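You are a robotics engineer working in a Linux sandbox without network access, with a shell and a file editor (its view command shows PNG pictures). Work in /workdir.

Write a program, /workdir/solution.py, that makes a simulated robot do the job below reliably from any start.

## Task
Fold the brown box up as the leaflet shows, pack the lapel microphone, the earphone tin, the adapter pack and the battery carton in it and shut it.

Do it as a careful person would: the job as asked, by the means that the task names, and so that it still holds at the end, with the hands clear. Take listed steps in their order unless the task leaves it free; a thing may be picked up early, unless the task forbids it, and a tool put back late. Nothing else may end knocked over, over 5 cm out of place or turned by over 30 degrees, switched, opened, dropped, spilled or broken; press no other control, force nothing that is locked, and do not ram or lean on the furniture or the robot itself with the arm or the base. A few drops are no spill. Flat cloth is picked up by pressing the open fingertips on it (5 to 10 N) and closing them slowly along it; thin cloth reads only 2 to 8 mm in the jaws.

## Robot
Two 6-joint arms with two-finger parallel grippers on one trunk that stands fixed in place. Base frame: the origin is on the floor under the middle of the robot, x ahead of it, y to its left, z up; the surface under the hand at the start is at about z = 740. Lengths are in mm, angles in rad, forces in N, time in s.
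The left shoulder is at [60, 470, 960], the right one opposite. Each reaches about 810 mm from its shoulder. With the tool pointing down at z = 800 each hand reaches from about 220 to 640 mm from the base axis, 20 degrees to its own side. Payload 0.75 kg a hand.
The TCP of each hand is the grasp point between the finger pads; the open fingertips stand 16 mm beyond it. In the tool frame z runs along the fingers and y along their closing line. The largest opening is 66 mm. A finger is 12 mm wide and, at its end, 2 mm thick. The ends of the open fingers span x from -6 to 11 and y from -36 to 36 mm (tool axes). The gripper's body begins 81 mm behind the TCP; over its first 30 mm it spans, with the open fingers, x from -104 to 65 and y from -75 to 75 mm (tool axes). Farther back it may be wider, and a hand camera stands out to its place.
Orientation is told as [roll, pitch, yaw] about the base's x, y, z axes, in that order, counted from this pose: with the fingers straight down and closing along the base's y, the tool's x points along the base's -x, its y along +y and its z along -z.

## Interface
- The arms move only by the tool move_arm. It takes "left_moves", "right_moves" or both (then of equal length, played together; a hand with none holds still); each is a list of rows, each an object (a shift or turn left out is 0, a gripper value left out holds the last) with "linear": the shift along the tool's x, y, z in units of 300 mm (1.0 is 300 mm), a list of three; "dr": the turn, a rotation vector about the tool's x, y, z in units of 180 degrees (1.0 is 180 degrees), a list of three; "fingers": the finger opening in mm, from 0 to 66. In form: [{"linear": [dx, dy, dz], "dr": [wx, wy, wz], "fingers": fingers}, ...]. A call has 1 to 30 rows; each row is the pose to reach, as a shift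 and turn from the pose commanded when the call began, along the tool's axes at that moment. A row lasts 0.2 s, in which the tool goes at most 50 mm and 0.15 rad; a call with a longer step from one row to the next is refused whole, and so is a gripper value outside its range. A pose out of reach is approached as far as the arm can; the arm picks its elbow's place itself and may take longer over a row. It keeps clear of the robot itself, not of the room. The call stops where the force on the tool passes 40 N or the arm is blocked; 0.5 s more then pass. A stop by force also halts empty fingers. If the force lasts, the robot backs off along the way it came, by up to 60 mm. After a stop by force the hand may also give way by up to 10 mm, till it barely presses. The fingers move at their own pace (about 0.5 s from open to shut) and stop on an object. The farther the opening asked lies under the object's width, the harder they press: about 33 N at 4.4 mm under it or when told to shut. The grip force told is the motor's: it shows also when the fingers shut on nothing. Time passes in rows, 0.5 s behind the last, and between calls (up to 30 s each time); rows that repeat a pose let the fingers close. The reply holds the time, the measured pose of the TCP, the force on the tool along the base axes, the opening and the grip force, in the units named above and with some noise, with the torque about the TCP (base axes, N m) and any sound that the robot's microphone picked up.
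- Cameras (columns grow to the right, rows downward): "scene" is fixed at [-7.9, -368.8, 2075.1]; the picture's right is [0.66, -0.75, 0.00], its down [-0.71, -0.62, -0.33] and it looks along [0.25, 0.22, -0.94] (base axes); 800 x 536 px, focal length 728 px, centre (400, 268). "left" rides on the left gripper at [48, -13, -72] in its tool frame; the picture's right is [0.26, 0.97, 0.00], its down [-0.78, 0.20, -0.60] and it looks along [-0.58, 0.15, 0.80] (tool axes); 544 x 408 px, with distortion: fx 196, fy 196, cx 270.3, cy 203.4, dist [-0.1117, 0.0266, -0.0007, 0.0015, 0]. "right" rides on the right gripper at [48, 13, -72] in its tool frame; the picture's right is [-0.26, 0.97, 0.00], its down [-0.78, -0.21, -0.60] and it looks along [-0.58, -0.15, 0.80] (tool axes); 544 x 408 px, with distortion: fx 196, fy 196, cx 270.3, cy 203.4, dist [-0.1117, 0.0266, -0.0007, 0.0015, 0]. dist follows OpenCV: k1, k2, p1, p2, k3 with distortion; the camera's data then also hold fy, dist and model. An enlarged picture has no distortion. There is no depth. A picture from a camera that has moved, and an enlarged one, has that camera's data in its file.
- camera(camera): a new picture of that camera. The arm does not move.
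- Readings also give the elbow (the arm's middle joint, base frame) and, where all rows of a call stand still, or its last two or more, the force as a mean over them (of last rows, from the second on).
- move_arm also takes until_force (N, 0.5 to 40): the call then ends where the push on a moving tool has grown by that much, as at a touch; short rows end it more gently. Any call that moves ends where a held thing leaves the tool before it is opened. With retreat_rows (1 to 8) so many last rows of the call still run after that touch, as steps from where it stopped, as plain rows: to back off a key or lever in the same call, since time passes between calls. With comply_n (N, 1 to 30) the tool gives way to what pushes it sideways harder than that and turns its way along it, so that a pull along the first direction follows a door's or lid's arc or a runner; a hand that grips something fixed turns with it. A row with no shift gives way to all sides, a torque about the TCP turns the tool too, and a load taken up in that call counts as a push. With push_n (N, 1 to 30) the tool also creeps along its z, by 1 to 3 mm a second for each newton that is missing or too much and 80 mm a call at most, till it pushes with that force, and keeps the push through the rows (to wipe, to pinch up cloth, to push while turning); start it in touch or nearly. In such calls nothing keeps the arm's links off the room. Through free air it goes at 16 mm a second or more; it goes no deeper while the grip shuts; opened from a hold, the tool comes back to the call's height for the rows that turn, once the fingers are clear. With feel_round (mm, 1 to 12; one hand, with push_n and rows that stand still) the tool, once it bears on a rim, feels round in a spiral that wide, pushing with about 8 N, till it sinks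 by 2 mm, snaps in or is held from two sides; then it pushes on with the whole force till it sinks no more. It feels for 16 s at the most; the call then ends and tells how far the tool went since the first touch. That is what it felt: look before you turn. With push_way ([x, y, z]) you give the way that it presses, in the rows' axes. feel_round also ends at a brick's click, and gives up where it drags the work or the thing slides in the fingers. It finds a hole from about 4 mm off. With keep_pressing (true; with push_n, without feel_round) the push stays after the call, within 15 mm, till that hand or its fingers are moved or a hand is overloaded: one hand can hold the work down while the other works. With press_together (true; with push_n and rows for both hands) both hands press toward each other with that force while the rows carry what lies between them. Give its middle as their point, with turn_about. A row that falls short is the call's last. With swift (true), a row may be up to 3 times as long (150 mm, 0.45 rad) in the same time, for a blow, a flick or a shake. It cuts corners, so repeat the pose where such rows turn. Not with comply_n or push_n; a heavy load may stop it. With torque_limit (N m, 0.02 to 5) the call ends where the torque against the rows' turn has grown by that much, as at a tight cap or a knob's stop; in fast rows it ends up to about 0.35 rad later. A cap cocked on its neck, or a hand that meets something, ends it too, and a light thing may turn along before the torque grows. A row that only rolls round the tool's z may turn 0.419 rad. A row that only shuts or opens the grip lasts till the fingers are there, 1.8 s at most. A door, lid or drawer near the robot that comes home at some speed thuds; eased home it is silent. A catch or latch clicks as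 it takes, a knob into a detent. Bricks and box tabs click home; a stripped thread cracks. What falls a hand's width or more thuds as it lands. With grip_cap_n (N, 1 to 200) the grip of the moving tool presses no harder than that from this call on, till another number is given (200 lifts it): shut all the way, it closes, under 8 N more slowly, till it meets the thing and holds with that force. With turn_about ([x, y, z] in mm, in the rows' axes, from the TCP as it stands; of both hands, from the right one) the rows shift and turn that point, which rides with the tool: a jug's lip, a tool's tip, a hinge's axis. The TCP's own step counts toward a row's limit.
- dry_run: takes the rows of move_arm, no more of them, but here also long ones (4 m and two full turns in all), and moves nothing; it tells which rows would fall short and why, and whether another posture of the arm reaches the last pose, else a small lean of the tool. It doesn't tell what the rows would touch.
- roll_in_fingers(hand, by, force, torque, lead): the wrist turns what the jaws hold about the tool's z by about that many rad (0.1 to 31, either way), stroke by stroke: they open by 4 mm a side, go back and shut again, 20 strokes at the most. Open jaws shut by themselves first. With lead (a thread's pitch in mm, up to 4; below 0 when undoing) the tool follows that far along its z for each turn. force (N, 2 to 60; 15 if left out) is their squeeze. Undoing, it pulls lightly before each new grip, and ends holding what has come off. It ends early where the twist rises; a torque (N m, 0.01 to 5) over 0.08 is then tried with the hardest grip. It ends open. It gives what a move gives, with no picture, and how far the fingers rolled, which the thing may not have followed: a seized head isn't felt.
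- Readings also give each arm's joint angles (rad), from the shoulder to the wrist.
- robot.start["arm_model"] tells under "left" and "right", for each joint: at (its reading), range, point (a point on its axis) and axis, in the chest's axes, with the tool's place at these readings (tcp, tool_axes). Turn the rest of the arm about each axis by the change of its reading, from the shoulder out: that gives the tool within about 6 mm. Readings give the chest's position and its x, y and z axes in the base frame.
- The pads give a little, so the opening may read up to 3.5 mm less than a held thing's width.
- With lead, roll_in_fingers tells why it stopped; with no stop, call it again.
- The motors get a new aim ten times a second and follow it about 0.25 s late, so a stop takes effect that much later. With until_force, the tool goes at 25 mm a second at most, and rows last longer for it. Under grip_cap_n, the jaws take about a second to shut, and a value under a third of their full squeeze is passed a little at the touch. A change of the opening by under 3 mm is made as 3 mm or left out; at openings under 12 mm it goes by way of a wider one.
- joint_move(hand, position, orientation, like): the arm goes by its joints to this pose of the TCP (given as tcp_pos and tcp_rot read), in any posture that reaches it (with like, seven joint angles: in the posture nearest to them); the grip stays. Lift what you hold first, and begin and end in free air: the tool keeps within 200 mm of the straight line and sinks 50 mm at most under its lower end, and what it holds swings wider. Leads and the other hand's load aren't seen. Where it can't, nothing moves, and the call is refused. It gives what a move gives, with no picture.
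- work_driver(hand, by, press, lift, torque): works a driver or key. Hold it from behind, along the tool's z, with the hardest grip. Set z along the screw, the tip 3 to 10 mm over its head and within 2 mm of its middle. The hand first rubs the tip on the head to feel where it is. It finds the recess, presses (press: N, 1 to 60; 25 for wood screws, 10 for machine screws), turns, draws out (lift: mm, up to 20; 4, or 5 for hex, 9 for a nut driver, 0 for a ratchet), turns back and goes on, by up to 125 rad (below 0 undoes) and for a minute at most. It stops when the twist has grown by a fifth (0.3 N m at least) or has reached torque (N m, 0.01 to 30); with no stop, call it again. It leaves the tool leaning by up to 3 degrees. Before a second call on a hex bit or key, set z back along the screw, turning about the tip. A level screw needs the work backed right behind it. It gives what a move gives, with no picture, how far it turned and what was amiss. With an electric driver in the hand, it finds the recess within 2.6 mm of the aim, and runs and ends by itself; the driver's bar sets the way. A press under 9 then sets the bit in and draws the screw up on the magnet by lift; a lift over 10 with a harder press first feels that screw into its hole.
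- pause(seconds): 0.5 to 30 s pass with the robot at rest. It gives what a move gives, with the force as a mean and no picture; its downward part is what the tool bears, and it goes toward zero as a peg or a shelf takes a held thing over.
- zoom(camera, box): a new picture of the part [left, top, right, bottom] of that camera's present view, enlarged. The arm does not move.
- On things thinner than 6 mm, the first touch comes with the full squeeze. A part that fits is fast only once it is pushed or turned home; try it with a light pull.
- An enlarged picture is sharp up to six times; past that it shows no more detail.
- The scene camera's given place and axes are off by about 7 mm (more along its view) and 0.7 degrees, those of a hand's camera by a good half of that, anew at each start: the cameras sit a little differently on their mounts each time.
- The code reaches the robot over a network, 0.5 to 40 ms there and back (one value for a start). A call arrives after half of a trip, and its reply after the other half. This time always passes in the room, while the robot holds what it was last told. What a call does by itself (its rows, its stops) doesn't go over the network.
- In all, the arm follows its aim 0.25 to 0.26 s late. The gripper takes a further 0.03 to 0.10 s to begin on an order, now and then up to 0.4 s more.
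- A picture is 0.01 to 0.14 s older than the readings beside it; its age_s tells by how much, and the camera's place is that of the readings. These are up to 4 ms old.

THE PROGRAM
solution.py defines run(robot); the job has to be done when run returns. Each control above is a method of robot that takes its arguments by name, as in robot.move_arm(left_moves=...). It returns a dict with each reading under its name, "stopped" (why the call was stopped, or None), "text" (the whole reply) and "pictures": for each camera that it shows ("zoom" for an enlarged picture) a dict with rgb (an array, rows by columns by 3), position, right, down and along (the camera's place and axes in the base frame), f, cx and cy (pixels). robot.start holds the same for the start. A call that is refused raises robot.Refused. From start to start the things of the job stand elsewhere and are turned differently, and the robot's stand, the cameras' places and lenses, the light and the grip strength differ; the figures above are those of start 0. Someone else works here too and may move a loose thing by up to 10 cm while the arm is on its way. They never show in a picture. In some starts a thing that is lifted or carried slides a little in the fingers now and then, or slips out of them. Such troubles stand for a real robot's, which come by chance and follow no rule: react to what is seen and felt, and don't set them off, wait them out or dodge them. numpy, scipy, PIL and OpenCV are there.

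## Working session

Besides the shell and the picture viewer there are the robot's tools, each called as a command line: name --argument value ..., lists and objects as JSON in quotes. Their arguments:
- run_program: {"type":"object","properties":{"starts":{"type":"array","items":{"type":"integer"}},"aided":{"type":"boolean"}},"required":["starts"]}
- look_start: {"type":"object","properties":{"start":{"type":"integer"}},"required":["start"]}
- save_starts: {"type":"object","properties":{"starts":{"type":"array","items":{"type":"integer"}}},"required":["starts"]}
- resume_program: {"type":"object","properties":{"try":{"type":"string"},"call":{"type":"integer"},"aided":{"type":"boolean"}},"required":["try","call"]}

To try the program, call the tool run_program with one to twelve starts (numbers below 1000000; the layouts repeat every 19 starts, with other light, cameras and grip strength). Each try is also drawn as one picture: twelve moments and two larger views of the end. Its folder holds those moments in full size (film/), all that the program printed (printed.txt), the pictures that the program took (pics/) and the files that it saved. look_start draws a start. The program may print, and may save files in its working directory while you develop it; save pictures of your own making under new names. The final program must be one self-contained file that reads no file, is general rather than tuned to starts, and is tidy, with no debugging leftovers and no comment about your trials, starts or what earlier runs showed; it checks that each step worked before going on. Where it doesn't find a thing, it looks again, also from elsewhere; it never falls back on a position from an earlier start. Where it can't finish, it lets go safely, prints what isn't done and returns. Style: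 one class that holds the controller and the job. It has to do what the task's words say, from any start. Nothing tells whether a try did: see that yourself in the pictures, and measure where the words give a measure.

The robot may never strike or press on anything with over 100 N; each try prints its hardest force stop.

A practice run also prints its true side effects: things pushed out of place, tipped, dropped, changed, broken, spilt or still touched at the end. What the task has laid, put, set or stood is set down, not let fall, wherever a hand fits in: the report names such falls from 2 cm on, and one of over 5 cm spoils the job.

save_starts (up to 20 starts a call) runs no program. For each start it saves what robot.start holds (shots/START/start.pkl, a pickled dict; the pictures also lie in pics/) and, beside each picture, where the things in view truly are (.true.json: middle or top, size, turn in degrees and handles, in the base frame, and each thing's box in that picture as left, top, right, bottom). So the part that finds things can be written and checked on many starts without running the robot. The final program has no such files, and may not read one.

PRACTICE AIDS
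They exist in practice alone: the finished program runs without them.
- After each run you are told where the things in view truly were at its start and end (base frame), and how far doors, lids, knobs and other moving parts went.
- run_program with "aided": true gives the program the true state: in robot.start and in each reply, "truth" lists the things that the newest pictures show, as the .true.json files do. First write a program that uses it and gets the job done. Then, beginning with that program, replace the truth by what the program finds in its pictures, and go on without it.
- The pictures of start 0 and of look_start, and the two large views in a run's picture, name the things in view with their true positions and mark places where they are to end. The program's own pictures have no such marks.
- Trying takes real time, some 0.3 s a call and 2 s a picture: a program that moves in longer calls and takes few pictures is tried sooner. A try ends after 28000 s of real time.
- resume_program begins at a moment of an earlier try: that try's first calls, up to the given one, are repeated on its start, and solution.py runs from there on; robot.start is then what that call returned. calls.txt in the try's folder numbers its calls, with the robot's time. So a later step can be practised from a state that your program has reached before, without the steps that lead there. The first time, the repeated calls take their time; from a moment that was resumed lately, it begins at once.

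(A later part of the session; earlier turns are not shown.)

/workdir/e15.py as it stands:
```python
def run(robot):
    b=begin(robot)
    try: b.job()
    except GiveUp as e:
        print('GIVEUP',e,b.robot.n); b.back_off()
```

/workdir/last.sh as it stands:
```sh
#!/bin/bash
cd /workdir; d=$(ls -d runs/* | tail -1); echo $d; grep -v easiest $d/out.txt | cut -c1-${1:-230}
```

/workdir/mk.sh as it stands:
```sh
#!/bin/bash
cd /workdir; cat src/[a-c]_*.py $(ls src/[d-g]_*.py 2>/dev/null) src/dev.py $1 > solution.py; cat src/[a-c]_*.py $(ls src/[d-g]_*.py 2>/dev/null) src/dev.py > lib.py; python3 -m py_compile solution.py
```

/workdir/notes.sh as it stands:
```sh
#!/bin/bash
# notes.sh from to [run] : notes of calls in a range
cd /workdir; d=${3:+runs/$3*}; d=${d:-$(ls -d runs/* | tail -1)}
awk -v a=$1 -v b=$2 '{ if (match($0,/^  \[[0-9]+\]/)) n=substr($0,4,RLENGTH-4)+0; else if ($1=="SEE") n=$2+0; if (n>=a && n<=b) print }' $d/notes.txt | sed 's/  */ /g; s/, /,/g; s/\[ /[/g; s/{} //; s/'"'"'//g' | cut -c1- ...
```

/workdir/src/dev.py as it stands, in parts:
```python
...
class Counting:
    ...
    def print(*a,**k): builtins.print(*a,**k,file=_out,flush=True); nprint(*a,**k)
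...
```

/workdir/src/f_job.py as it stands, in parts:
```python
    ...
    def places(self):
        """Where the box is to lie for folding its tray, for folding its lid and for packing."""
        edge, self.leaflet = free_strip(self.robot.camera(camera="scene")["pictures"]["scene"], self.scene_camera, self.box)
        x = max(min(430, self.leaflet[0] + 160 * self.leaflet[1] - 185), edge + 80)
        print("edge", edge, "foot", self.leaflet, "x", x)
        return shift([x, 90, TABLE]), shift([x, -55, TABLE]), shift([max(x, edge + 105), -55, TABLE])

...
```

```bash
cd /workdir && sed -i 's/shift(\[x, -55, TABLE\]), shift/shift([x, -55 - max(x - 430, 0), TABLE]), shift/' src/f_job.py && ./mk.sh e15.py && cat > outs.sh <<'E'
#!/bin/bash
# outs.sh N : short account of the last N runs
cd /workdir; for d in $(ls -d runs/* | tail -${1:-1}); do echo "== $d"; python3 - $d <<'P'
import sys,re,ast
prev={}; line=''
for l in open(sys.argv[1]+'/out.txt'):
    l=l.rstrip()
    if l.startswith('STEP'): line=l[5:]
    elif l.startswith('SEE'):
        m=re.match(r'SEE (\d+) \S+ (\[.*?\]) (\S+) (\{.*\})',l); A=eval(m.group(4).replace('np.float64',''))
        ch={k:round(v) for k,v in A.items() if abs(v-prev.get(k,0))>1.5}; prev=A
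        print(' ',line,'->',re.sub(r'[.\[\]]','',m.group(2)).split(),m.group(3),ch.__repr__().replace("'",'')); line=''
    elif 'easiest' in l:
        if float(l.split()[-1])<-1: print('   ',l.strip())
    elif l.startswith(('GOODS','  grip','left','right','blank','{','SOUND')) or not l: pass
    else: print('   ',l[:220])
P
done | tr -d "'"
E
chmod +x outs.sh
```

```text
(no output)
```

run_program --starts '[0,12]' --aided true

```text
start 0: the program ran to its end; ended at 1585 s after 890 calls; force stops 4, the hardest at 49 N; side effects: none; picture: runs/047_start0/film.png
truly, at the start (base frame, mm): brown box middle [398.0, -14.0, 741.0], turned 16.0 degrees; lapel microphone middle [486.0, -363.0, 754.0], turned -101.0 degrees; brown box inside top [397.0, -12.0, 743.0], turned 16.0 degrees; earphone tin middle [408.0, -343.0, 754.0], turned -104.0 degrees; adapter pack middle [335.0, -324.0, 754.0], turned -107.0 degrees; battery carton middle [270.0, -308.0, 753.0], turned -100.0 degrees; brown box left side middle [281.0, -47.0, 741.0], turned to 0.0 degrees (shut 90.0, open 0.0); brown box left back ear middle [250.0, 65.0, 741.0], turned to 0.0 degrees (shut 90.0, open 0.0); brown box back wall middle [366.0, 98.0, 741.0], turned to -0.0 degrees (shut 90.0, open 0.0); brown box left front ear middle [313.0, -160.0, 741.0], turned to -0.0 degrees (shut 90.0, open 0.0); brown box front wall middle [429.0, -126.0, 741.0], turned to -0.0 degrees (shut 90.0, open 0.0); goods tray middle [381.0, -336.0, 745.0], turned -104.0 degrees; brown box left lid wing middle [228.0, 178.0, 741.0], turned to 0.0 degrees (shut 90.0, open 0.0); brown box wall top middle [437.0, -153.0, 741.0], turned to -0.0 degrees (shut 90.0, open 0.0); brown box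 lid middle [336.0, 205.0, 741.0], turned to 0.0 degrees (shut 90.0, open 0.0); brown box inner wall middle [444.0, -179.0, 741.0], turned to 0.0 degrees (shut 90.0, open 0.0)
truly, at the end (base frame, mm): brown box middle [429.0, -69.0, 741.0], turned 1.0 degrees; lapel microphone middle [463.0, -95.0, 753.0], turned -90.0 degrees; brown box inside top [429.0, -67.0, 743.0], turned 1.0 degrees; goods tray middle [381.0, -336.0, 745.0], turned -104.0 degrees; brown box left front ear middle [364.0, -158.0, 765.0], turned to 89.6 degrees (shut 90.0, open 0.0)
truly, parts that move: brown box left side turns from 90 (shut) to 0 (open) degrees: 0 at the start, 0 to 153.1 on the way, 91.1 at the end; brown box left back ear turns from 90 (shut) to 0 (open) degrees: 0 at the start, -53.7 to 146.3 on the way, 89.5 at the end; brown box back wall turns from 90 (shut) to 0 (open) degrees: -0 at the start, -0.2 to 90.6 on the way, 87.5 at the end; brown box left front ear turns from 90 (shut) to 0 (open) degrees: -0 at the start, -53.7 to 144.4 on the way, 89.6 at the end; brown box front wall turns from 90 (shut) to 0 (open) degrees: -0 at the start, -0.2 to 91.6 on the way, 89.5 at the end; brown box left lid wing turns from 90 (shut) to 0 (open) degrees: 0 at the start, 0 to 157.3 on the way, 89.3 at the end; brown box wall top turns from 90 (shut) to 0 (open) degrees: -0 at the start, -0 to 98.4 on the way, 81.3 at the end; brown box lid turns from 90 (shut) to 0 (open) degrees: 0 at the start, -1.2 to 94.1 on the way, 94.1 at the end

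start 12: the program ran to its end; ended at 1700 s after 964 calls; force stops 5, the hardest at 47 N; side effects: lapel microphone was let fall 3 cm into its place; picture: runs/047_start12/film.png
truly, at the start (base frame, mm): brown box middle [471.0, 11.0, 741.0], turned 7.0 degrees; lapel microphone middle [641.0, -275.0, 754.0], turned -93.0 degrees; brown box inside top [471.0, 12.0, 743.0], turned 7.0 degrees; earphone tin middle [560.0, -267.0, 754.0], turned -96.0 degrees; adapter pack middle [486.0, -259.0, 754.0], turned -99.0 degrees; battery carton middle [419.0, -253.0, 753.0], turned -92.0 degrees; brown box left side middle [351.0, -3.0, 741.0], turned to -0.0 degrees (shut 90.0, open 0.0); brown box left back ear middle [337.0, 112.0, 741.0], turned to 0.0 degrees (shut 90.0, open 0.0); brown box back wall middle [458.0, 126.0, 741.0], turned to -0.0 degrees (shut 90.0, open 0.0); brown box left front ear middle [364.0, -120.0, 741.0], turned to -0.0 degrees (shut 90.0, open 0.0); brown box left lid wing middle [334.0, 227.0, 741.0], turned to 0.0 degrees (shut 90.0, open 0.0); brown box front wall middle [484.0, -105.0, 741.0], turned to -0.0 degrees (shut 90.0, open 0.0); brown box wall top middle [488.0, -132.0, 741.0], turned to -0.0 degrees (shut 90.0, open 0.0); brown box lid middle [445.0, 236.0, 741.0], turned to -0.0 degrees (shut 90.0, open 0.0); brown box right side middle [591.0, 25.0, 741.0], turned to 0.0 degrees (shut 90.0, open 0.0); brown box inner wall middle [491.0, -160.0, 741.0], turned to 0.0 degrees (shut 90.0, open 0.0)
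truly, at the end (base frame, mm): brown box middle [443.0, -81.0, 741.0], turned 0.0 degrees; lapel microphone middle [510.0, -143.0, 781.0], turned -90.0 degrees; brown box inside top [443.0, -80.0, 743.0], turned 0.0 degrees; earphone tin middle [478.0, -30.0, 753.0], turned -90.0 degrees; adapter pack middle [411.0, -110.0, 753.0], turned -90.0 degrees; battery carton middle [408.0, -33.0, 752.0], turned -91.0 degrees; brown box wall top middle [443.0, -170.0, 790.0], turned to 94.6 degrees (shut 90.0, open 0.0); goods tray middle [534.0, -264.0, 745.0], turned -96.0 degrees; brown box front wall middle [443.0, -173.0, 766.0], turned to 89.5 degrees (shut 90.0, open 0.0)
truly, parts that move: brown box left side turns from 90 (shut) to 0 (open) degrees: -0 at the start, -0 to 153.1 on the way, 90.7 at the end; brown box left back ear turns from 90 (shut) to 0 (open) degrees: 0 at the start, -52.9 to 146.1 on the way, 88 at the end; brown box back wall turns from 90 (shut) to 0 (open) degrees: -0 at the start, -0.2 to 90.5 on the way, 57.5 at the end; brown box left front ear turns from 90 (shut) to 0 (open) degrees: -0 at the start, -53 to 145.6 on the way, 89.6 at the end; brown box left lid wing turns from 90 (shut) to 0 (open) degrees: 0 at the start, 0 to 158.9 on the way, 88.7 at the end; brown box front wall turns from 90 (shut) to 0 (open) degrees: -0 at the start, -0.3 to 91.5 on the way, 89.5 at the end; brown box wall top turns from 90 (shut) to 0 (open) degrees: -0 at the start, -1.2 to 98.2 on the way, 94.6 at the end; brown box lid turns from 90 (shut) to 0 (open) degrees: -0 at the start, -1.2 to 86.1 on the way, 54.8 at the end
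```

```bash
cd /workdir && ./outs.sh 2
```

```text
== runs/047_start0
    cal rms 1.14 fingers [ 0.9 -0.5  0.   0.2  0.  -0.1  0.2  0.6  0.7  0.9 -0.4 -0.6 -0.5 -0.7 -0.4 -0.3  0.1 -0.  -0.3  1.4] box [402.12 -13.24 740.  ] 15.91
   -> [402, -13] 15.9 {}
    edge 202.0 foot (np.float64(628.1229139507337), np.float64(-0.06)) x 430
  slide the box 35 -> [447, 81] 6.1 {}
  slide the box 47 -> [446, 89] 3.4 {}
  slide the box 59 -> [444, 90] 3.2 {}
  slide the box 72 -> [442, 92] 2.6 {}
    STOP 99 stopped in row 2 (right hand): the force on the tool passed its limit at 45 N (the readings are from after the stop); the commanded pose is now the measured one (left, [31, 38, 104, 67, 29, -104], [-1.2, 2.3, 4
  lift the front edge 85 -> [443, 92] 2.7 {wall top: 4, inner wall: 6}
  lift the near side 106 -> [441, 93] 3.7 {near side: 18}
  lift the far side 130 -> [434, 94] 6.2 {far side: 13}
  slide the box 154 -> [434, 88] 1.5 {}
  fold the near side 167 -> [435, 88] 1.3 {near side: 91, near front ear: -29, near back ear: -29}
  fold the far side 200 -> [434, 90] 1.8 {far side: 87, far front ear: -13, far back ear: -13}
  fold the near front ear 232 -> [436, 91] 2.2 {near side: 89, near front ear: 86}
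  fold the far front ear 256 -> [436, 91] 2.0 {far side: 84, far front ear: 86}
  fold the near back ear 280 -> [438, 91] 1.9 {near back ear: 87}
  fold the far back ear 304 -> [438, 92] 2.0 {far back ear: 89}
  raise the front wall 328 -> [439, 89] 1.8 {front wall: 52, wall top: 43, inner wall: 8, far side: 88}
  lock the front wall 359 -> [440, 89] 1.7 {front wall: 90, wall top: 81, inner wall: 98, near side: 90, near front ear: 90, far side: 90, far front ear: 90}
  slide the box 394 -> [437, -36] -0.9 {}
  slide the box 406 -> [433, -50] -0.8 {}
  lift the near wing 419 -> [432, -47] 0.7 {near wing: 22}
  lift the far wing 455 -> [431, -44] 3.1 {far wing: 18}
  lift the flap 490 -> [431, -43] 3.1 {flap: 20}
    STOP 530 stopped in row 3 (right hand): the force on the tool passed its limit at 41 N (the readings are from after the stop); the commanded pose is now the measured one (left, [-13, -22, 121, 3, 81, -12], [2.6, 0.4, 2
  fold the far wing 525 -> [426, -41] 5.1 {near side: 92}
    STOP 560 stopped in row 3 (right hand): the force on the tool passed its limit at 49 N (the readings are from after the stop); the commanded pose is now the measured one (left, [-12, -21, 120, 2, 81, -11], [1.8, 0.7, 2
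  fold the far wing 555 -> [421, -39] 6.8 {}
  slide the box 585 -> [435, -58] 1.4 {}
  fold the far wing 597 -> [436, -57] 1.6 {far wing: 93}
  fold the near wing 625 -> [436, -56] 1.5 {near wing: 94}
  fold the flap 658 -> [436, -56] 1.5 {flap: 63}
  lift the lid 682 -> [437, -55] 1.2 {back wall: 18, near wing: 89}
  raise the back wall 709 -> [438, -54] 1.2 {back wall: 38}
   -> [438, -54] 1.2 {}
    STOP 839 stopped in row 3 (right hand): the force on the tool passed its limit at 48 N (the readings are from after the stop); the commanded pose is now the measured one (left, [37, 43, 88, 62, 36, -96], [-1.3, 0.1, -1
  shut the lid 800 -> [436, -63] 1.2 {back wall: 50, lid: 43}
  shut the lid 846 -> [433, -68] 1.2 {back wall: 88, lid: 94, flap: 86}
== runs/047_start12
    cal rms 0.64 fingers [ 1.3 -0.1  0.1  0.2 -0.  -0.1  0.1  0.3  0.2  0.6 -0.2 -0.3 -0.   0.2  0.1 -0.   0.1 -0.1 -0.2  0.9] box [466.1   13.33 740.  ] 7.0
   -> [466, 13] 7.0 {}
    edge 340.0 foot (np.float64(728.0989624897267), np.float64(0.050000000000000044)) x 430
  slide the box 34 -> [452, 79] 4.8 {}
  slide the box 46 -> [443, 87] 2.9 {}
  slide the box 58 -> [442, 89] 2.9 {}
    STOP 87 stopped in row 2 (right hand): the force on the tool passed its limit at 44 N (the readings are from after the stop); the commanded pose is now the measured one (left, [32, 38, 103, 65, 26, -105], [-2.1, 2.1, 5
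  lift the front edge 71 -> [443, 88] 2.8 {inner wall: 3}
  lift the near side 94 -> [443, 89] 2.9 {near side: 15}
  lift the far side 118 -> [437, 91] 5.5 {far side: 18}
  fold the near side 155 -> [438, 91] 5.3 {near side: 91, near front ear: -28, near back ear: -28}
  fold the far side 188 -> [437, 93] 6.3 {far side: 92, far front ear: -32, far back ear: -32}
  slide the box 221 -> [437, 88] 2.0 {}
  fold the near front ear 234 -> [439, 87] 2.0 {near side: 88, near front ear: 86}
  fold the far front ear 258 -> [440, 86] 2.0 {far front ear: 86}
  fold the near back ear 282 -> [441, 86] 2.1 {near back ear: 87}
  fold the far back ear 305 -> [441, 86] 2.1 {far side: 89, far back ear: 87}
  raise the front wall 327 -> [442, 108] -3.7 {front wall: 50, inner wall: 6}
  slide the box 358 -> [432, 92] -1.0 {front wall: 41, wall top: -1, inner wall: 3}
  raise the front wall 371 -> [433, 91] -1.0 {front wall: 52, wall top: 54, inner wall: 6, near side: 90, far side: 90}
  lock the front wall 402 -> [436, 92] -0.9 {front wall: 90, wall top: 80, inner wall: 99, near front ear: 90, far front ear: 90}
  slide the box 437 -> [435, -37] -1.8 {}
  slide the box 449 -> [432, -45] -1.3 {}
  lift the near wing 462 -> [432, -44] -1.1 {near wing: 15}
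    STOP 513 stopped in row 15 (right hand): the force on the tool passed its limit at 40 N (the readings are from after the stop); the commanded pose is now the measured one (left, [36, 41, 91, -34, 28, -28], [-6.2, 4.3, 
  lift the far wing 486 -> [430, -42] 1.5 {far wing: 22}
  lift the flap 535 -> [431, -42] 1.4 {flap: 14}
    STOP 562 stopped in row 3 (right hand): the force on the tool passed its limit at 40 N (the readings are from after the stop); the commanded pose is now the measured one (left, [-12, -20, 120, 0, 78, -13], [1.4, -0.2, 
  fold the far wing 557 -> [425, -42] 3.7 {near side: 92, far wing: 9}
      upset: the box has moved by 19
  fold the far wing 587 -> [405, -40] 0.7 {}
  slide the box 598 -> [428, -54] -0.8 {}
  fold the far wing 611 -> [429, -53] -0.6 {far wing: 96}
  fold the near wing 645 -> [426, -53] -1.8 {near wing: 92}
  fold the flap 679 -> [427, -52] -1.9 {flap: 60}
  slide the box 706 -> [442, -55] -1.3 {}
  lift the lid 718 -> [443, -54] -1.6 {back wall: 17, near wing: 90}
  raise the back wall 745 -> [443, -54] -1.6 {back wall: 38}
   -> [443, -54] -1.6 {}
    STOP 864 stopped in row 7 (right hand): the force on the tool passed its limit at 47 N (the readings are from after the stop); the commanded pose is now the measured one (left, [37, 45, 84, 56, 38, -98], [-1.6, 1.1, 0.
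  shut the lid 830 -> [442, -61] -0.6 {back wall: 49, lid: 45, flap: 70}
    STOP 907 stopped in row 7 (right hand): the force on the tool passed its limit at 45 N (the readings are from after the stop); the commanded pose is now the measured one (left, [38, 45, 86, 59, 36, -100], [-3.4, 3.4, 0
  shut the lid 871 -> [441, -68] 0.4 {far wing: 92}
  shut the lid 914 -> [439, -79] 0.4 {wall top: 95, inner wall: 84, back wall: 58, lid: 55, flap: 92, far wing: 90}
    GIVEUP shut the lid 961
```

```bash
cd /workdir && ./notes.sh 800 890 047_start0 | grep -v -e easiest -e SEE | cut -c1-170; grep STOP runs/047_start0/out.txt | sed 's/.*limit at/at/; s/(the readings.*measured one//' | cut -c1-250
```

```text
STEP shut the lid 800
 [807] r stop [-33,-97,35] [33,-97,35] e [0 0 0] w66 g0 box [0 0] -0.1
 [811] l over [-33,10,95] [33,10,95] e [0 2 -4] w66 g0 {lid: 63.6,back wall: 90.5} box [0 0] 0.3
 [818] r on lid [-1,-85,126] [0,-33,122] e [0 -1 0] w52 g0 {near back ear: 90.0,far back ear: 90.0} box [0 0] 0.3
 [825] l stop [-28,99,38] [38,99,38] e [4 1 2] w66 g0 {lid: 61.6} box [0 0] 0.3
 [826] r f0 [1. 1. 1.] [0,-82,123] [1,-33,125] e [1 0 3] w49 g0 {lid: 59.7} box [0 -1] 0.3
 [827] r f1 [1. 1. -1.] [1,-79,117] [1,-34,123] e [1 -1 1] w46 g1 {flap: 73.5} box [0 -1] 0.3
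 [828] r f2 [1. 2. -2.] [1,-74,112] [1,-36,122] e [1 -2 0] w40 g1 {flap: 86.9,lid: 61.7} box [0 -1] 0.3
 [829] r f3 [2. 4. -3.] [1,-70,109] [1,-35,122] e [1 -2 0] w37 g1 {flap: 97.6,lid: 62.8,back wall: 89.4} box [0 -1] 0.3
 [830] r f4 [2. 5. -4.] [1,-66,104] [1,-35,119] e [1 -2 0] w35 g1 {flap: 106.3,lid: 65.2,back wall: 88.1} box [0 -1] 0.3
 [831] r insist [3. 6. -4.] [1,-66,105] [1,-35,120] e [1 -2 0] w34 g0 box [0 -1] 0.3
 [832] r insist [3. 6. -4.] [1,-66,105] [1,-35,120] e [1 -2 0] w34 g1 box [0 -1] 0.3
 [833] r insist [3. 6. -4.] [0,-66,105] [1,-35,120] e [1 -1 1] w34 g1 box [0 -1] 0.3
 [834] r f0 [3. 6. -4.] [1,-67,95] [1,-37,113] e [1 0 2] w35 g1 {flap: 108.7,lid: 68.8} box [0 -1] 0.3
 [835] r f1 [2. 6. -5.] [0,-71,81] [1,-42,100] e [1 0 -1] w34 g1 {flap: 107.5,lid: 73.7} box [0 -1] 0.3
 [836] r f2 [1. 5. -4.] [0,-75,73] [0,-47,90] e [0 -1 -2] w34 g2 {flap: 102.5,lid: 77.1} box [0 -1] 0.3
 [837] r f3 [1. 5. -2.] [1,-77,66] [1,-48,82] e [0 0 1] w34 g2 {flap: 98.3,lid: 80.7} box [0 -1] -0.1
 [838] r open [-2,0,139] [-1,-67,139] e [-2 44 54] w66 g3 {flap: 78.2,lid: 46.4,back wall: 90.6} box [0 -3] -0.1
STOP 839 stopped in row 3 (right hand): the force on the tool passed its limit at 48 N (the readings are from after the stop); the commanded pose is now the measured one 
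 [839] r pressed [-2,-63,139] [-2,3,140] e [0 0 0] w66 g2 {flap: 80.3,lid: 49.8,back wall: 86.7} box [0 -3] -0.1
STEP shut the lid 846
 [853] r stop [-33,-98,36] [33,-98,36] e [0 0 0] w66 g0 {flap: 63.5,lid: 43.3,near back ear: 88.0,back wall: 50.3,far back ear: 88.9} box [0 0] -0.1
 [856] l over [-35,5,102] [31,5,103] e [-1 -2 3] w66 g0 {far wing: 92.4,lid: 68.9,back wall: 84.2} box [0 1] -0.1
 [861] r on lid [0,-85,126] [0,-33,122] e [0 0 1] w52 g0 {near back ear: 89.4} box [0 1] -0.1
 [868] l stop [-32,102,35] [34,102,36] e [2 3 0] w66 g0 {lid: 65.9,back wall: 86.4} box [0 -1] -0.1
 [869] r f0 [-0. -0. 1.] [1,-80,123] [1,-31,124] e [1 1 2] w50 g0 {lid: 62.9,back wall: 87.5} box [0 -2] -0.1
 [870] r f1 [-0. -0. -0.] [2,-80,116] [2,-34,121] e [2 -3 0] w47 g0 {flap: 65.7,lid: 64.6} box [0 -2] -0.1
 [871] r f2 [-1. 0. -0.] [2,-75,112] [2,-34,121] e [2 -3 0] w42 g1 {flap: 79.6} box [0 -2] -0.1
 [872] r f3 [-1. 1. -0.] [2,-69,110] [2,-33,122] e [2 -2 0] w38 g1 {flap: 90.4,lid: 66.6,back wall: 86.0} box [0 -2] -0.1
 [873] r f4 [-1. 2. -1.] [2,-64,105] [2,-35,118] e [2 -2 0] w32 g1 {flap: 101.7,lid: 69.3,back wall: 84.2} box [0 -2] -0.1
 [874] r insist [-2. 2. -1.] [2,-65,105] [2,-33,120] e [2 -1 0] w35 g1 {flap: 99.9} box [0 -2] -0.1
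 [875] r insist [-3. 3. -1.] [2,-66,105] [2,-34,120] e [1 -2 1] w35 g1 {flap: 99.0} box [0 -2] -0.1
 [876] r insist [-2. 4. -2.] [1,-65,106] [1,-33,120] e [1 -1 1] w35 g1 box [0 -2] -0.1
 [877] r f0 [-2. 5. -3.] [1,-66,95] [1,-35,112] e [-1 1 2] w35 g1 {flap: 105.8,lid: 72.1} box [-1 -1] -0.1
 [878] r f1 [-1. 5. -4.] [1,-71,80] [1,-41,98] e [-2 0 -3] w35 g1 {flap: 104.1,lid: 76.7,back wall: 85.6} box [-2 -1] -0.1
 [879] r f2 [-2. 4. -2.] [1,-74,73] [1,-43,90] e [-2 1 -1] w35 g1 {flap: 100.7,lid: 78.8} box [-2 -1] -0.1
 [880] r f3 [-1. 4. -1.] [1,-75,66] [1,-46,82] e [-1 2 0] w33 g4 {lid: 81.7} box [-2 -1] -0.1
 [881] r open [2,-41,81] [3,-106,92] e [0 3 1] w66 g1 {flap: 91.1} box [-2 -4] -0.1
 [883] r insist [-0. -1. -1.] [3,-113,61] [3,-48,49] e [0 -1 -1] w66 g0 {flap: 86.0,lid: 93.8,back wall: 87.7} box [-2 -4] -0.1
 [883] r pressed [3,-113,61] [3,-48,49] e [0 -1 -1] w66 g0 box [-2 -4] -0.1
at 45 N  ('left', [31, 38, 104, 67, 29, -104], [-1.2, 2.3, 4.6], [-1.0, 40.0, 5.0]) ('right', [58, 60, 56, -38, 76, 69], [1.7, 3.6, 4.7], [3.0, -160.0, 21.0])
at 41 N  ('left', [-13, -22, 121, 3, 81, -12], [2.6, 0.4, 2.0], [-104.0, 571.0, 258.0]) ('right', [58, 60, 53, 25, 32, 151], [-1.6, -2.0, 1.0], [-34.0, 197.0, 33.0])
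at 49 N  ('left', [-12, -21, 120, 2, 81, -11], [1.8, 0.7, 2.6], [-77.0, 571.0, 258.0]) ('right', [58, 59, 55, 27, 32, 148], [-1.8, -2.8, 3.0], [-34.0, 197.0, 33.0])
at 48 N  ('left', [37, 43, 88, 62, 36, -96], [-1.3, 0.1, -1.7], [6.0, 98.0, 36.0]) ('right', [45, 38, 65, 0, 75, 50], [0.8, 1.9, 2.5], [-2.0, -33.0, 139.0])
```

```bash
cd /workdir && ./notes.sh 768 830 047_start12 | grep -v -e SEE | cut -c1-220; grep STOP runs/047_start12/out.txt | sed 's/.*limit at/at/; s/(the readings.*measured one//' | cut -c1-250 | head -3;  ./notes.sh 327 358 047_start12 | grep -v -e SEE | cut -c1-150
```

```text
 [768] r at earphone tin [87,-202,11] [153,-206,10] e [0 0 0] w66 g0 box [0 0] 0.2
 grip 47.9
 [773] r down [10,51,10] [58,51,9] e [0 -1 1] w48 g16 box [0 0] 0.2
GOODS {lapel microphone: ([201.0,-211.0,4.0],-1),earphone tin: ([33.0,48.0,3.0],0),adapter pack: ([46.0,-201.0,4.0],-7),battery carton: ([-21.0,-197.0,4.0],0)}
 easiest right (0,0,-1) 1.3
 [785] r at battery carton [-45,-195,12] [4,-195,12] e [1 2 1] w50 g0 box [0 0] 0.2
 grip 31.2
 [790] r down [-52,47,10] [-21,47,11] e [-1 1 2] w31 g16 box [0 0] 0.2
GOODS {lapel microphone: ([201.0,-211.0,4.0],-1),earphone tin: ([33.0,48.0,3.0],0),adapter pack: ([46.0,-201.0,4.0],-7),battery carton: ([-37.0,45.0,3.0],-1)}
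 easiest right (16,4,1) 0.1
 [801] r at lapel microphone [169,-209,9] [233,-211,13] e [0 0 0] w64 g0 box [0 0] 0.2
 grip 45.8
 slip 803
 [807] r down [35,-23,11] e [1 2 2] w0 g9 box [0 0] 0.2
GOODS {lapel microphone: ([67.0,-66.0,3.0],1),earphone tin: ([33.0,48.0,3.0],0),adapter pack: ([46.0,-201.0,4.0],-7),battery carton: ([-37.0,45.0,3.0],-1)}
 easiest right (0,0,1) 15.2
 [819] r at adapter pack [18,-197,10] [73,-204,10] e [0 0 -1] w56 g0 box [0 0] 0.2
 grip 35.2
 [824] r down [-50,-27,13] [-15,-27,13] e [3 2 4] w35 g16 box [0 0] 0.2
GOODS {lapel microphone: ([67.0,-66.0,3.0],1),earphone tin: ([33.0,48.0,3.0],0),adapter pack: ([-33.0,-27.0,3.0],1),battery carton: ([-37.0,45.0,3.0],-1)}
STEP shut the lid 830
 easiest right -1 16.7
at 44 N  ('left', [32, 38, 103, 65, 26, -105], [-2.1, 2.1, 5.3], [0.0, 41.0, 7.0]) ('right', [59, 59, 57, -42, 72, 65], [1.1, 4.3, 2.5], [2.0, -163.0, 19.0])
at 40 N  ('left', [36, 41, 91, -34, 28, -28], [-6.2, 4.3, 1.8], [99.0, 247.0, 15.0]) ('right', [42, 43, 93, 48, 28, 95], [-3.2, -2.0, 0.3], [-22.0, -2.0, 6.0])
at 40 N  ('left', [-12, -20, 120, 0, 78, -13], [1.4, -0.2, 0.7], [-118.0, 565.0, 256.0]) ('right', [59, 61, 53, 21, 27, 146], [4.2, 5.1, 2.2], [-33.0, 197.0, 38.0])
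STEP raise the front wall 327
 easiest left (35,np.int64(-82)) 12.8
 easiest right (-1,-40,0) 19.3
 [336] r beside [58,0,43] [108,0,0] e [-1 1 0] w65 g0 box [1 -1] -0.0
 [337] r f0 [-1. -1. 1.] [54,5,43] [103,3,0] e [8 4 1] w66 g0 box [1 -1] -0.0
 [338] r f1 [1. 5. -3.] [45,-1,44] [95,-1,1] e [1 -1 -3] w66 g0 {front wall: 3.4,inner wall: 5.7} box [1 -1] -0.0
 [339] r f2 [0. 4. -1.] [39,-2,58] [89,-3,15] e [0 -2 -3] w66 g0 {front wall: 8.9,wall top: 5.1,inner wall: 8.7} box [1 -1] -0.0
 [340] r f3 [0. 4. 1.] [28,-2,80] [77,-3,36] e [1 -2 -2] w66 g0 {front wall: 18.5,wall top: 9.2,inner wall: 12.3} box [1 -1] -0.0
 [341] r f4 [2. 5. 1.] [4,2,100] [54,1,57] e [1 2 1] w66 g1 {front wall: 40.9,inner wall: 11.2} box [1 -1] -0.0
 [342] r f5 [2. 6. -0.] [-24,2,111] [26,1,68] e [2 2 4] w66 g0 {near front ear: 87.4,front wall: 65.4,wall top: 6.6,inner wall: 9.5,far front ear: 87.
 [343] r f6 [4. 10. -4.] [-52,-2,108] [-3,-3,65] e [1 -2 1] w66 g1 {near front ear: 90.1,front wall: 90.5,wall top: 5.2,inner wall: 7.6,far front ear:
 [344] r f0 [6. 12. -6.] [-53,6,105] [-3,5,62] e [6 6 -1] w66 g0 {wall top: 8.0} box [1 -1] -0.2
 [345] r f1 [5. 15. -6.] [-54,11,102] [-4,9,59] e [9 10 -1] w66 g0 {near front ear: 106.9,wall top: 11.0,far front ear: 106.8} box [1 -1] -0.2
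 [346] r f2 [4. 18. -7.] [-53,15,99] [-3,14,56] e [10 14 0] w66 g0 {near front ear: 113.0,front wall: 91.4,wall top: 9.8,inner wall: 6.6,far front ear
 [347] r f3 [2. 21. -7.] [-52,15,100] [-3,14,56] e [7 13 6] w66 g1 {near front ear: 114.1,far side: 87.8,far front ear: 114.1} box [-1 6] -0.5
 [348] r insist [1. 22. -10.] [-52,15,100] [-3,14,56] e [6 12 6] w66 g0 box [-1 8] -0.8
 [349] r insist [-1. 21. -11.] [-52,14,100] [-3,14,56] e [2 10 6] w66 g1 {near front ear: 112.6,wall top: 7.8,far front ear: 112.6} box [-2 11] -1.1
 [350] r insist [-4. 20. -12.] [-52,14,100] [-3,14,56] e [2 10 6] w66 g0 box [-3 11] -1.3
 [351] r held [-52,13,100] [-3,14,56] e [1 9 6] w66 g0 box [-3 12] -1.6
 [352] r back [18,22,119] [67,27,76] e [2 0 0] w66 g0 {near front ear: 86.5,front wall: 51.4,wall top: 1.4,far front ear: 86.2} box [-10 9] -6.3
STEP slide the box 358
 easiest left 12 10.0
 easiest right 30 1.4
```

```bash
cd /workdir; ls; wc -l src/*.py; cat mk.sh; cat src/a_geom.py
```

```text
__pycache__
an1.py
an10.py
an11.py
an12.py
an13.py
an2.py
an3.py
an4.py
an5.py
an6.py
an7.py
an8.py
an9.py
e1.py
e10.py
e11.py
e12.py
e13.py
e14.py
e15.py
e2.py
e3.py
e4.py
e5.py
e6.py
e7.py
e8.py
e9.py
last.sh
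lib.py
lib0.py
mk.sh
mock.py
mockall.py
notes.sh
outs.sh
pics
rect.py
runs
sheet.py
shots
solution.py
src
srch.py
start0
t1.py
tmp
vis0.py
  174 src/a_geom.py
  212 src/b_blank.py
  269 src/c_core.py
  329 src/d_fold.py
   98 src/dev.py
   28 src/e_goods.py
   97 src/e_lid.py
  139 src/f_job.py
 1346 total
#!/bin/bash
cd /workdir; cat src/[a-c]_*.py $(ls src/[d-g]_*.py 2>/dev/null) src/dev.py $1 > solution.py; cat src/[a-c]_*.py $(ls src/[d-g]_*.py 2>/dev/null) src/dev.py > lib.py; python3 -m py_compile solution.py
import re

import cv2
import numpy as np
from scipy.interpolate import interp1d
from scipy.ndimage import gaussian_filter, map_coordinates
from scipy.optimize import least_squares
from scipy.spatial.transform import Rotation

# ---------------------------------------------------------------- rigid motions

DOWN = np.diag([-1.0, 1.0, -1.0])


def rx(a):
    c, s = np.cos(a), np.sin(a)
    return np.array([[1, 0, 0], [0, c, -s], [0, s, c]])


def ry(a):
    c, s = np.cos(a), np.sin(a)
    return np.array([[c, 0, s], [0, 1, 0], [-s, 0, c]])


def rz(a):
    c, s = np.cos(a), np.sin(a)
    return np.array([[c, -s, 0], [s, c, 0], [0, 0, 1]])


def rotvec(R):
    return Rotation.from_matrix(R).as_rotvec()


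def rotmat(w):
    return cv2.Rodrigues(np.asarray(w, float))[0]


def pose(R, p):
    T = np.eye(4)
    T[:3, :3] = R
    T[:3, 3] = p
    return T


def shift(p):
    return pose(np.eye(3), p)


def inv(T):
    return pose(T[:3, :3].T, -T[:3, :3].T @ T[:3, 3])


def carry(T, points):
    return np.asarray(points, float) @ T[:3, :3].T + T[:3, 3]


def unit(v):
    v = np.asarray(v, float)
    return v / np.linalg.norm(v)


def blend(A, B, f):
    turn = rotvec(A[:3, :3].T @ B[:3, :3])
    return pose(A[:3, :3] @ rotmat(f * turn), A[:3, 3] + f * (B[:3, 3] - A[:3, 3]))


def apart(A, B):
    """Distance in mm and angle in rad between two poses."""
    return np.linalg.norm(A[:3, 3] - B[:3, 3]), np.linalg.norm(rotvec(A[:3, :3].T @ B[:3, :3]))


def nudged(T, x):
    """T shifted by x[:3] and turned by x[3:], a turn counting as mm at a lever of 200 mm."""
    return pose(rotmat(x[3:6] / 200) @ T[:3, :3], T[:3, 3] + x[:3])


def spread(values, along):
    """Values in between those of a list, at fractional indices."""
    return interp1d(np.arange(len(values)), np.asarray(values, float), axis=0)(along)


def yaw_of(T):
    return np.arctan2(T[1, 0], T[0, 0])


# ---------------------------------------------------------------- the arms

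HANDS = ("left", "right")
MIRROR = {"left": -1.0, "right": 1.0}
SHOULDER = {"left": np.array([60.0, 470.0, 960.0]), "right": np.array([60.0, -470.0, 960.0])}
UPPER_ARM, FOREARM, WRIST_TO_TCP = np.array([60.0, 0.0, 300.0]), 300.0, 199.7
JOINT_LOW = np.array([-3.05, -1.81, 0.04, -3.05, -1.83, -3.05])
JOINT_HIGH = np.array([3.05, 1.22, 3.10, 3.05, 2.19, 3.05])
TIP = shift([2.5, 0.0, 16.0])          # the middle between the fingertips, from the TCP
HALF_TIP = 5.7                         # half a fingertip's width
FINGER_RAKE = 6.0                      # degrees that a finger's inner face leans back
FINGER = np.array([[x * (HALF_TIP + 0.3 * s), y, -s] for s in np.arange(0, 60, 0.5)      # its edges, from its tip
                   for x in (-1, 1) for y in (0.105 * s, 2 + 0.443 * s)])
HAND = np.array([[x, s * y, z] for s in (-1, 1) for x, y, z in      # corners of the rail and the cameras, from the fingertips
                 [(-25, 76, -90), (20, 76, -90), (-25, 76, -115), (20, 76, -115), (-107, 25, -119), (-107, 25, -144),
                  (-65, 25, -162), (63, 25, -84), (63, 25, -109)]])
STAND = (180.0, 835.0)                 # x and z of the front top edge of the robot's own stand


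def links(hand, q):
    """Pose of the TCP, and a point on each joint's axis with that axis."""
    s, shoulder = MIRROR[hand], SHOULDER[hand]
    R1 = rz(s * q[0])
    elbow = shoulder + R1 @ ry(q[1]) @ UPPER_ARM
    R3 = R1 @ ry(q[1] + q[2])
    wrist = elbow + FOREARM * R3[:, 2]
    R4 = R3 @ rz(s * q[3])
    R6 = R4 @ ry(q[4]) @ rz(s * q[5])
    points = np.array([shoulder, shoulder, elbow, wrist, wrist, wrist])
    axes = np.array([[0, 0, s], R1[:, 1], R1[:, 1], s * R3[:, 2], R4[:, 1], s * R6[:, 2]])
    return pose(R6, wrist + WRIST_TO_TCP * R6[:, 2]), points, axes


def forward(hand, q):
    return links(hand, q)[0]


def inverse(hand, T):
    """Joint angles for a pose of the TCP (elbow up, wrist unflipped), or None out of reach."""
    s = MIRROR[hand]
    w = T[:3, 3] - WRIST_TO_TCP * T[:3, 2] - SHOULDER[hand]
    upper, crook = np.linalg.norm(UPPER_ARM), np.arctan2(UPPER_ARM[0], UPPER_ARM[2])
    c = (w @ w - upper ** 2 - FOREARM ** 2) / (2 * upper * FOREARM)
    if abs(c) > 1:
        return None
    bend, q1 = np.arccos(c), np.arctan2(w[1], w[0])
    lean = np.arctan2(np.hypot(w[0], w[1]), w[2]) - np.arctan2(FOREARM * np.sin(bend), upper + FOREARM * c)
    M = (rz(q1) @ ry(lean + bend)).T @ T[:3, :3]
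    return np.array([s * q1, lean - crook, bend + crook, s * np.arctan2(M[1, 2], M[0, 2]),
                     np.arccos(np.clip(M[2, 2], -1, 1)), s * np.arctan2(M[2, 1], -M[2, 0])])


def jacobian(hand, q):
    """How the fingertips' middle shifts (mm) with each joint (rad)."""
    T, points, axes = links(hand, q)
    return np.cross(axes, (T @ TIP)[:3, 3] - points).T


def lag(hand, q, way):
    """By how much the joints stay behind their aim, from friction (`way` says where each last
    turned, from -1 to 1) and from the arm's weight."""
    reach = np.linalg.norm((links(hand, q)[1][3] - SHOULDER[hand])[:2]) / 500
    friction = np.array([0.12, 0.2 + 0.66 * reach, 0.4, 0.15, 0.18, 0.17])
    return np.radians(way * friction - [0, 1.05 * reach - 0.55, 0, -0.35 * MIRROR[hand], 0.2, 0])


def ease(hand, tip):
    """How far a pose of the fingertips lies inside the arm's comfortable range; below 0 outside."""
    q = inverse(hand, tip @ inv(TIP))
    if q is None:
        return -30.0 - np.linalg.norm(carry(tip, [0, 0, -WRIST_TO_TCP - TIP[2, 3]]) - SHOULDER[hand]) / 100
    return np.degrees(min((q - JOINT_LOW).min() - 0.12, (JOINT_HIGH - q).min() - 0.12, q[2] - 0.75, q[4] - 0.26))


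def aim(lean, heading, roll):
    """Tool axes: the fingers point `lean` degrees off straight down, toward `heading` (degrees
    from +x); with roll 0 they close along y and with roll 90 along x, before the lean."""
    h = np.radians(heading)
    return rotmat(np.radians(lean) * np.array([np.sin(h), -np.cos(h), 0])) @ rz(np.radians(roll)) @ DOWN


def hold(lean_x, lean_y, roll):
    """Tool axes: upright and rolled, then with the fingers leant toward +x and +y (degrees)."""
    z = unit([np.tan(np.radians(lean_x)), np.tan(np.radians(lean_y)), -1])
    level = rz(np.radians(roll))[:, 0]
    y = unit(np.cross(level, z))
    return np.column_stack([np.cross(y, z), y, z])
```

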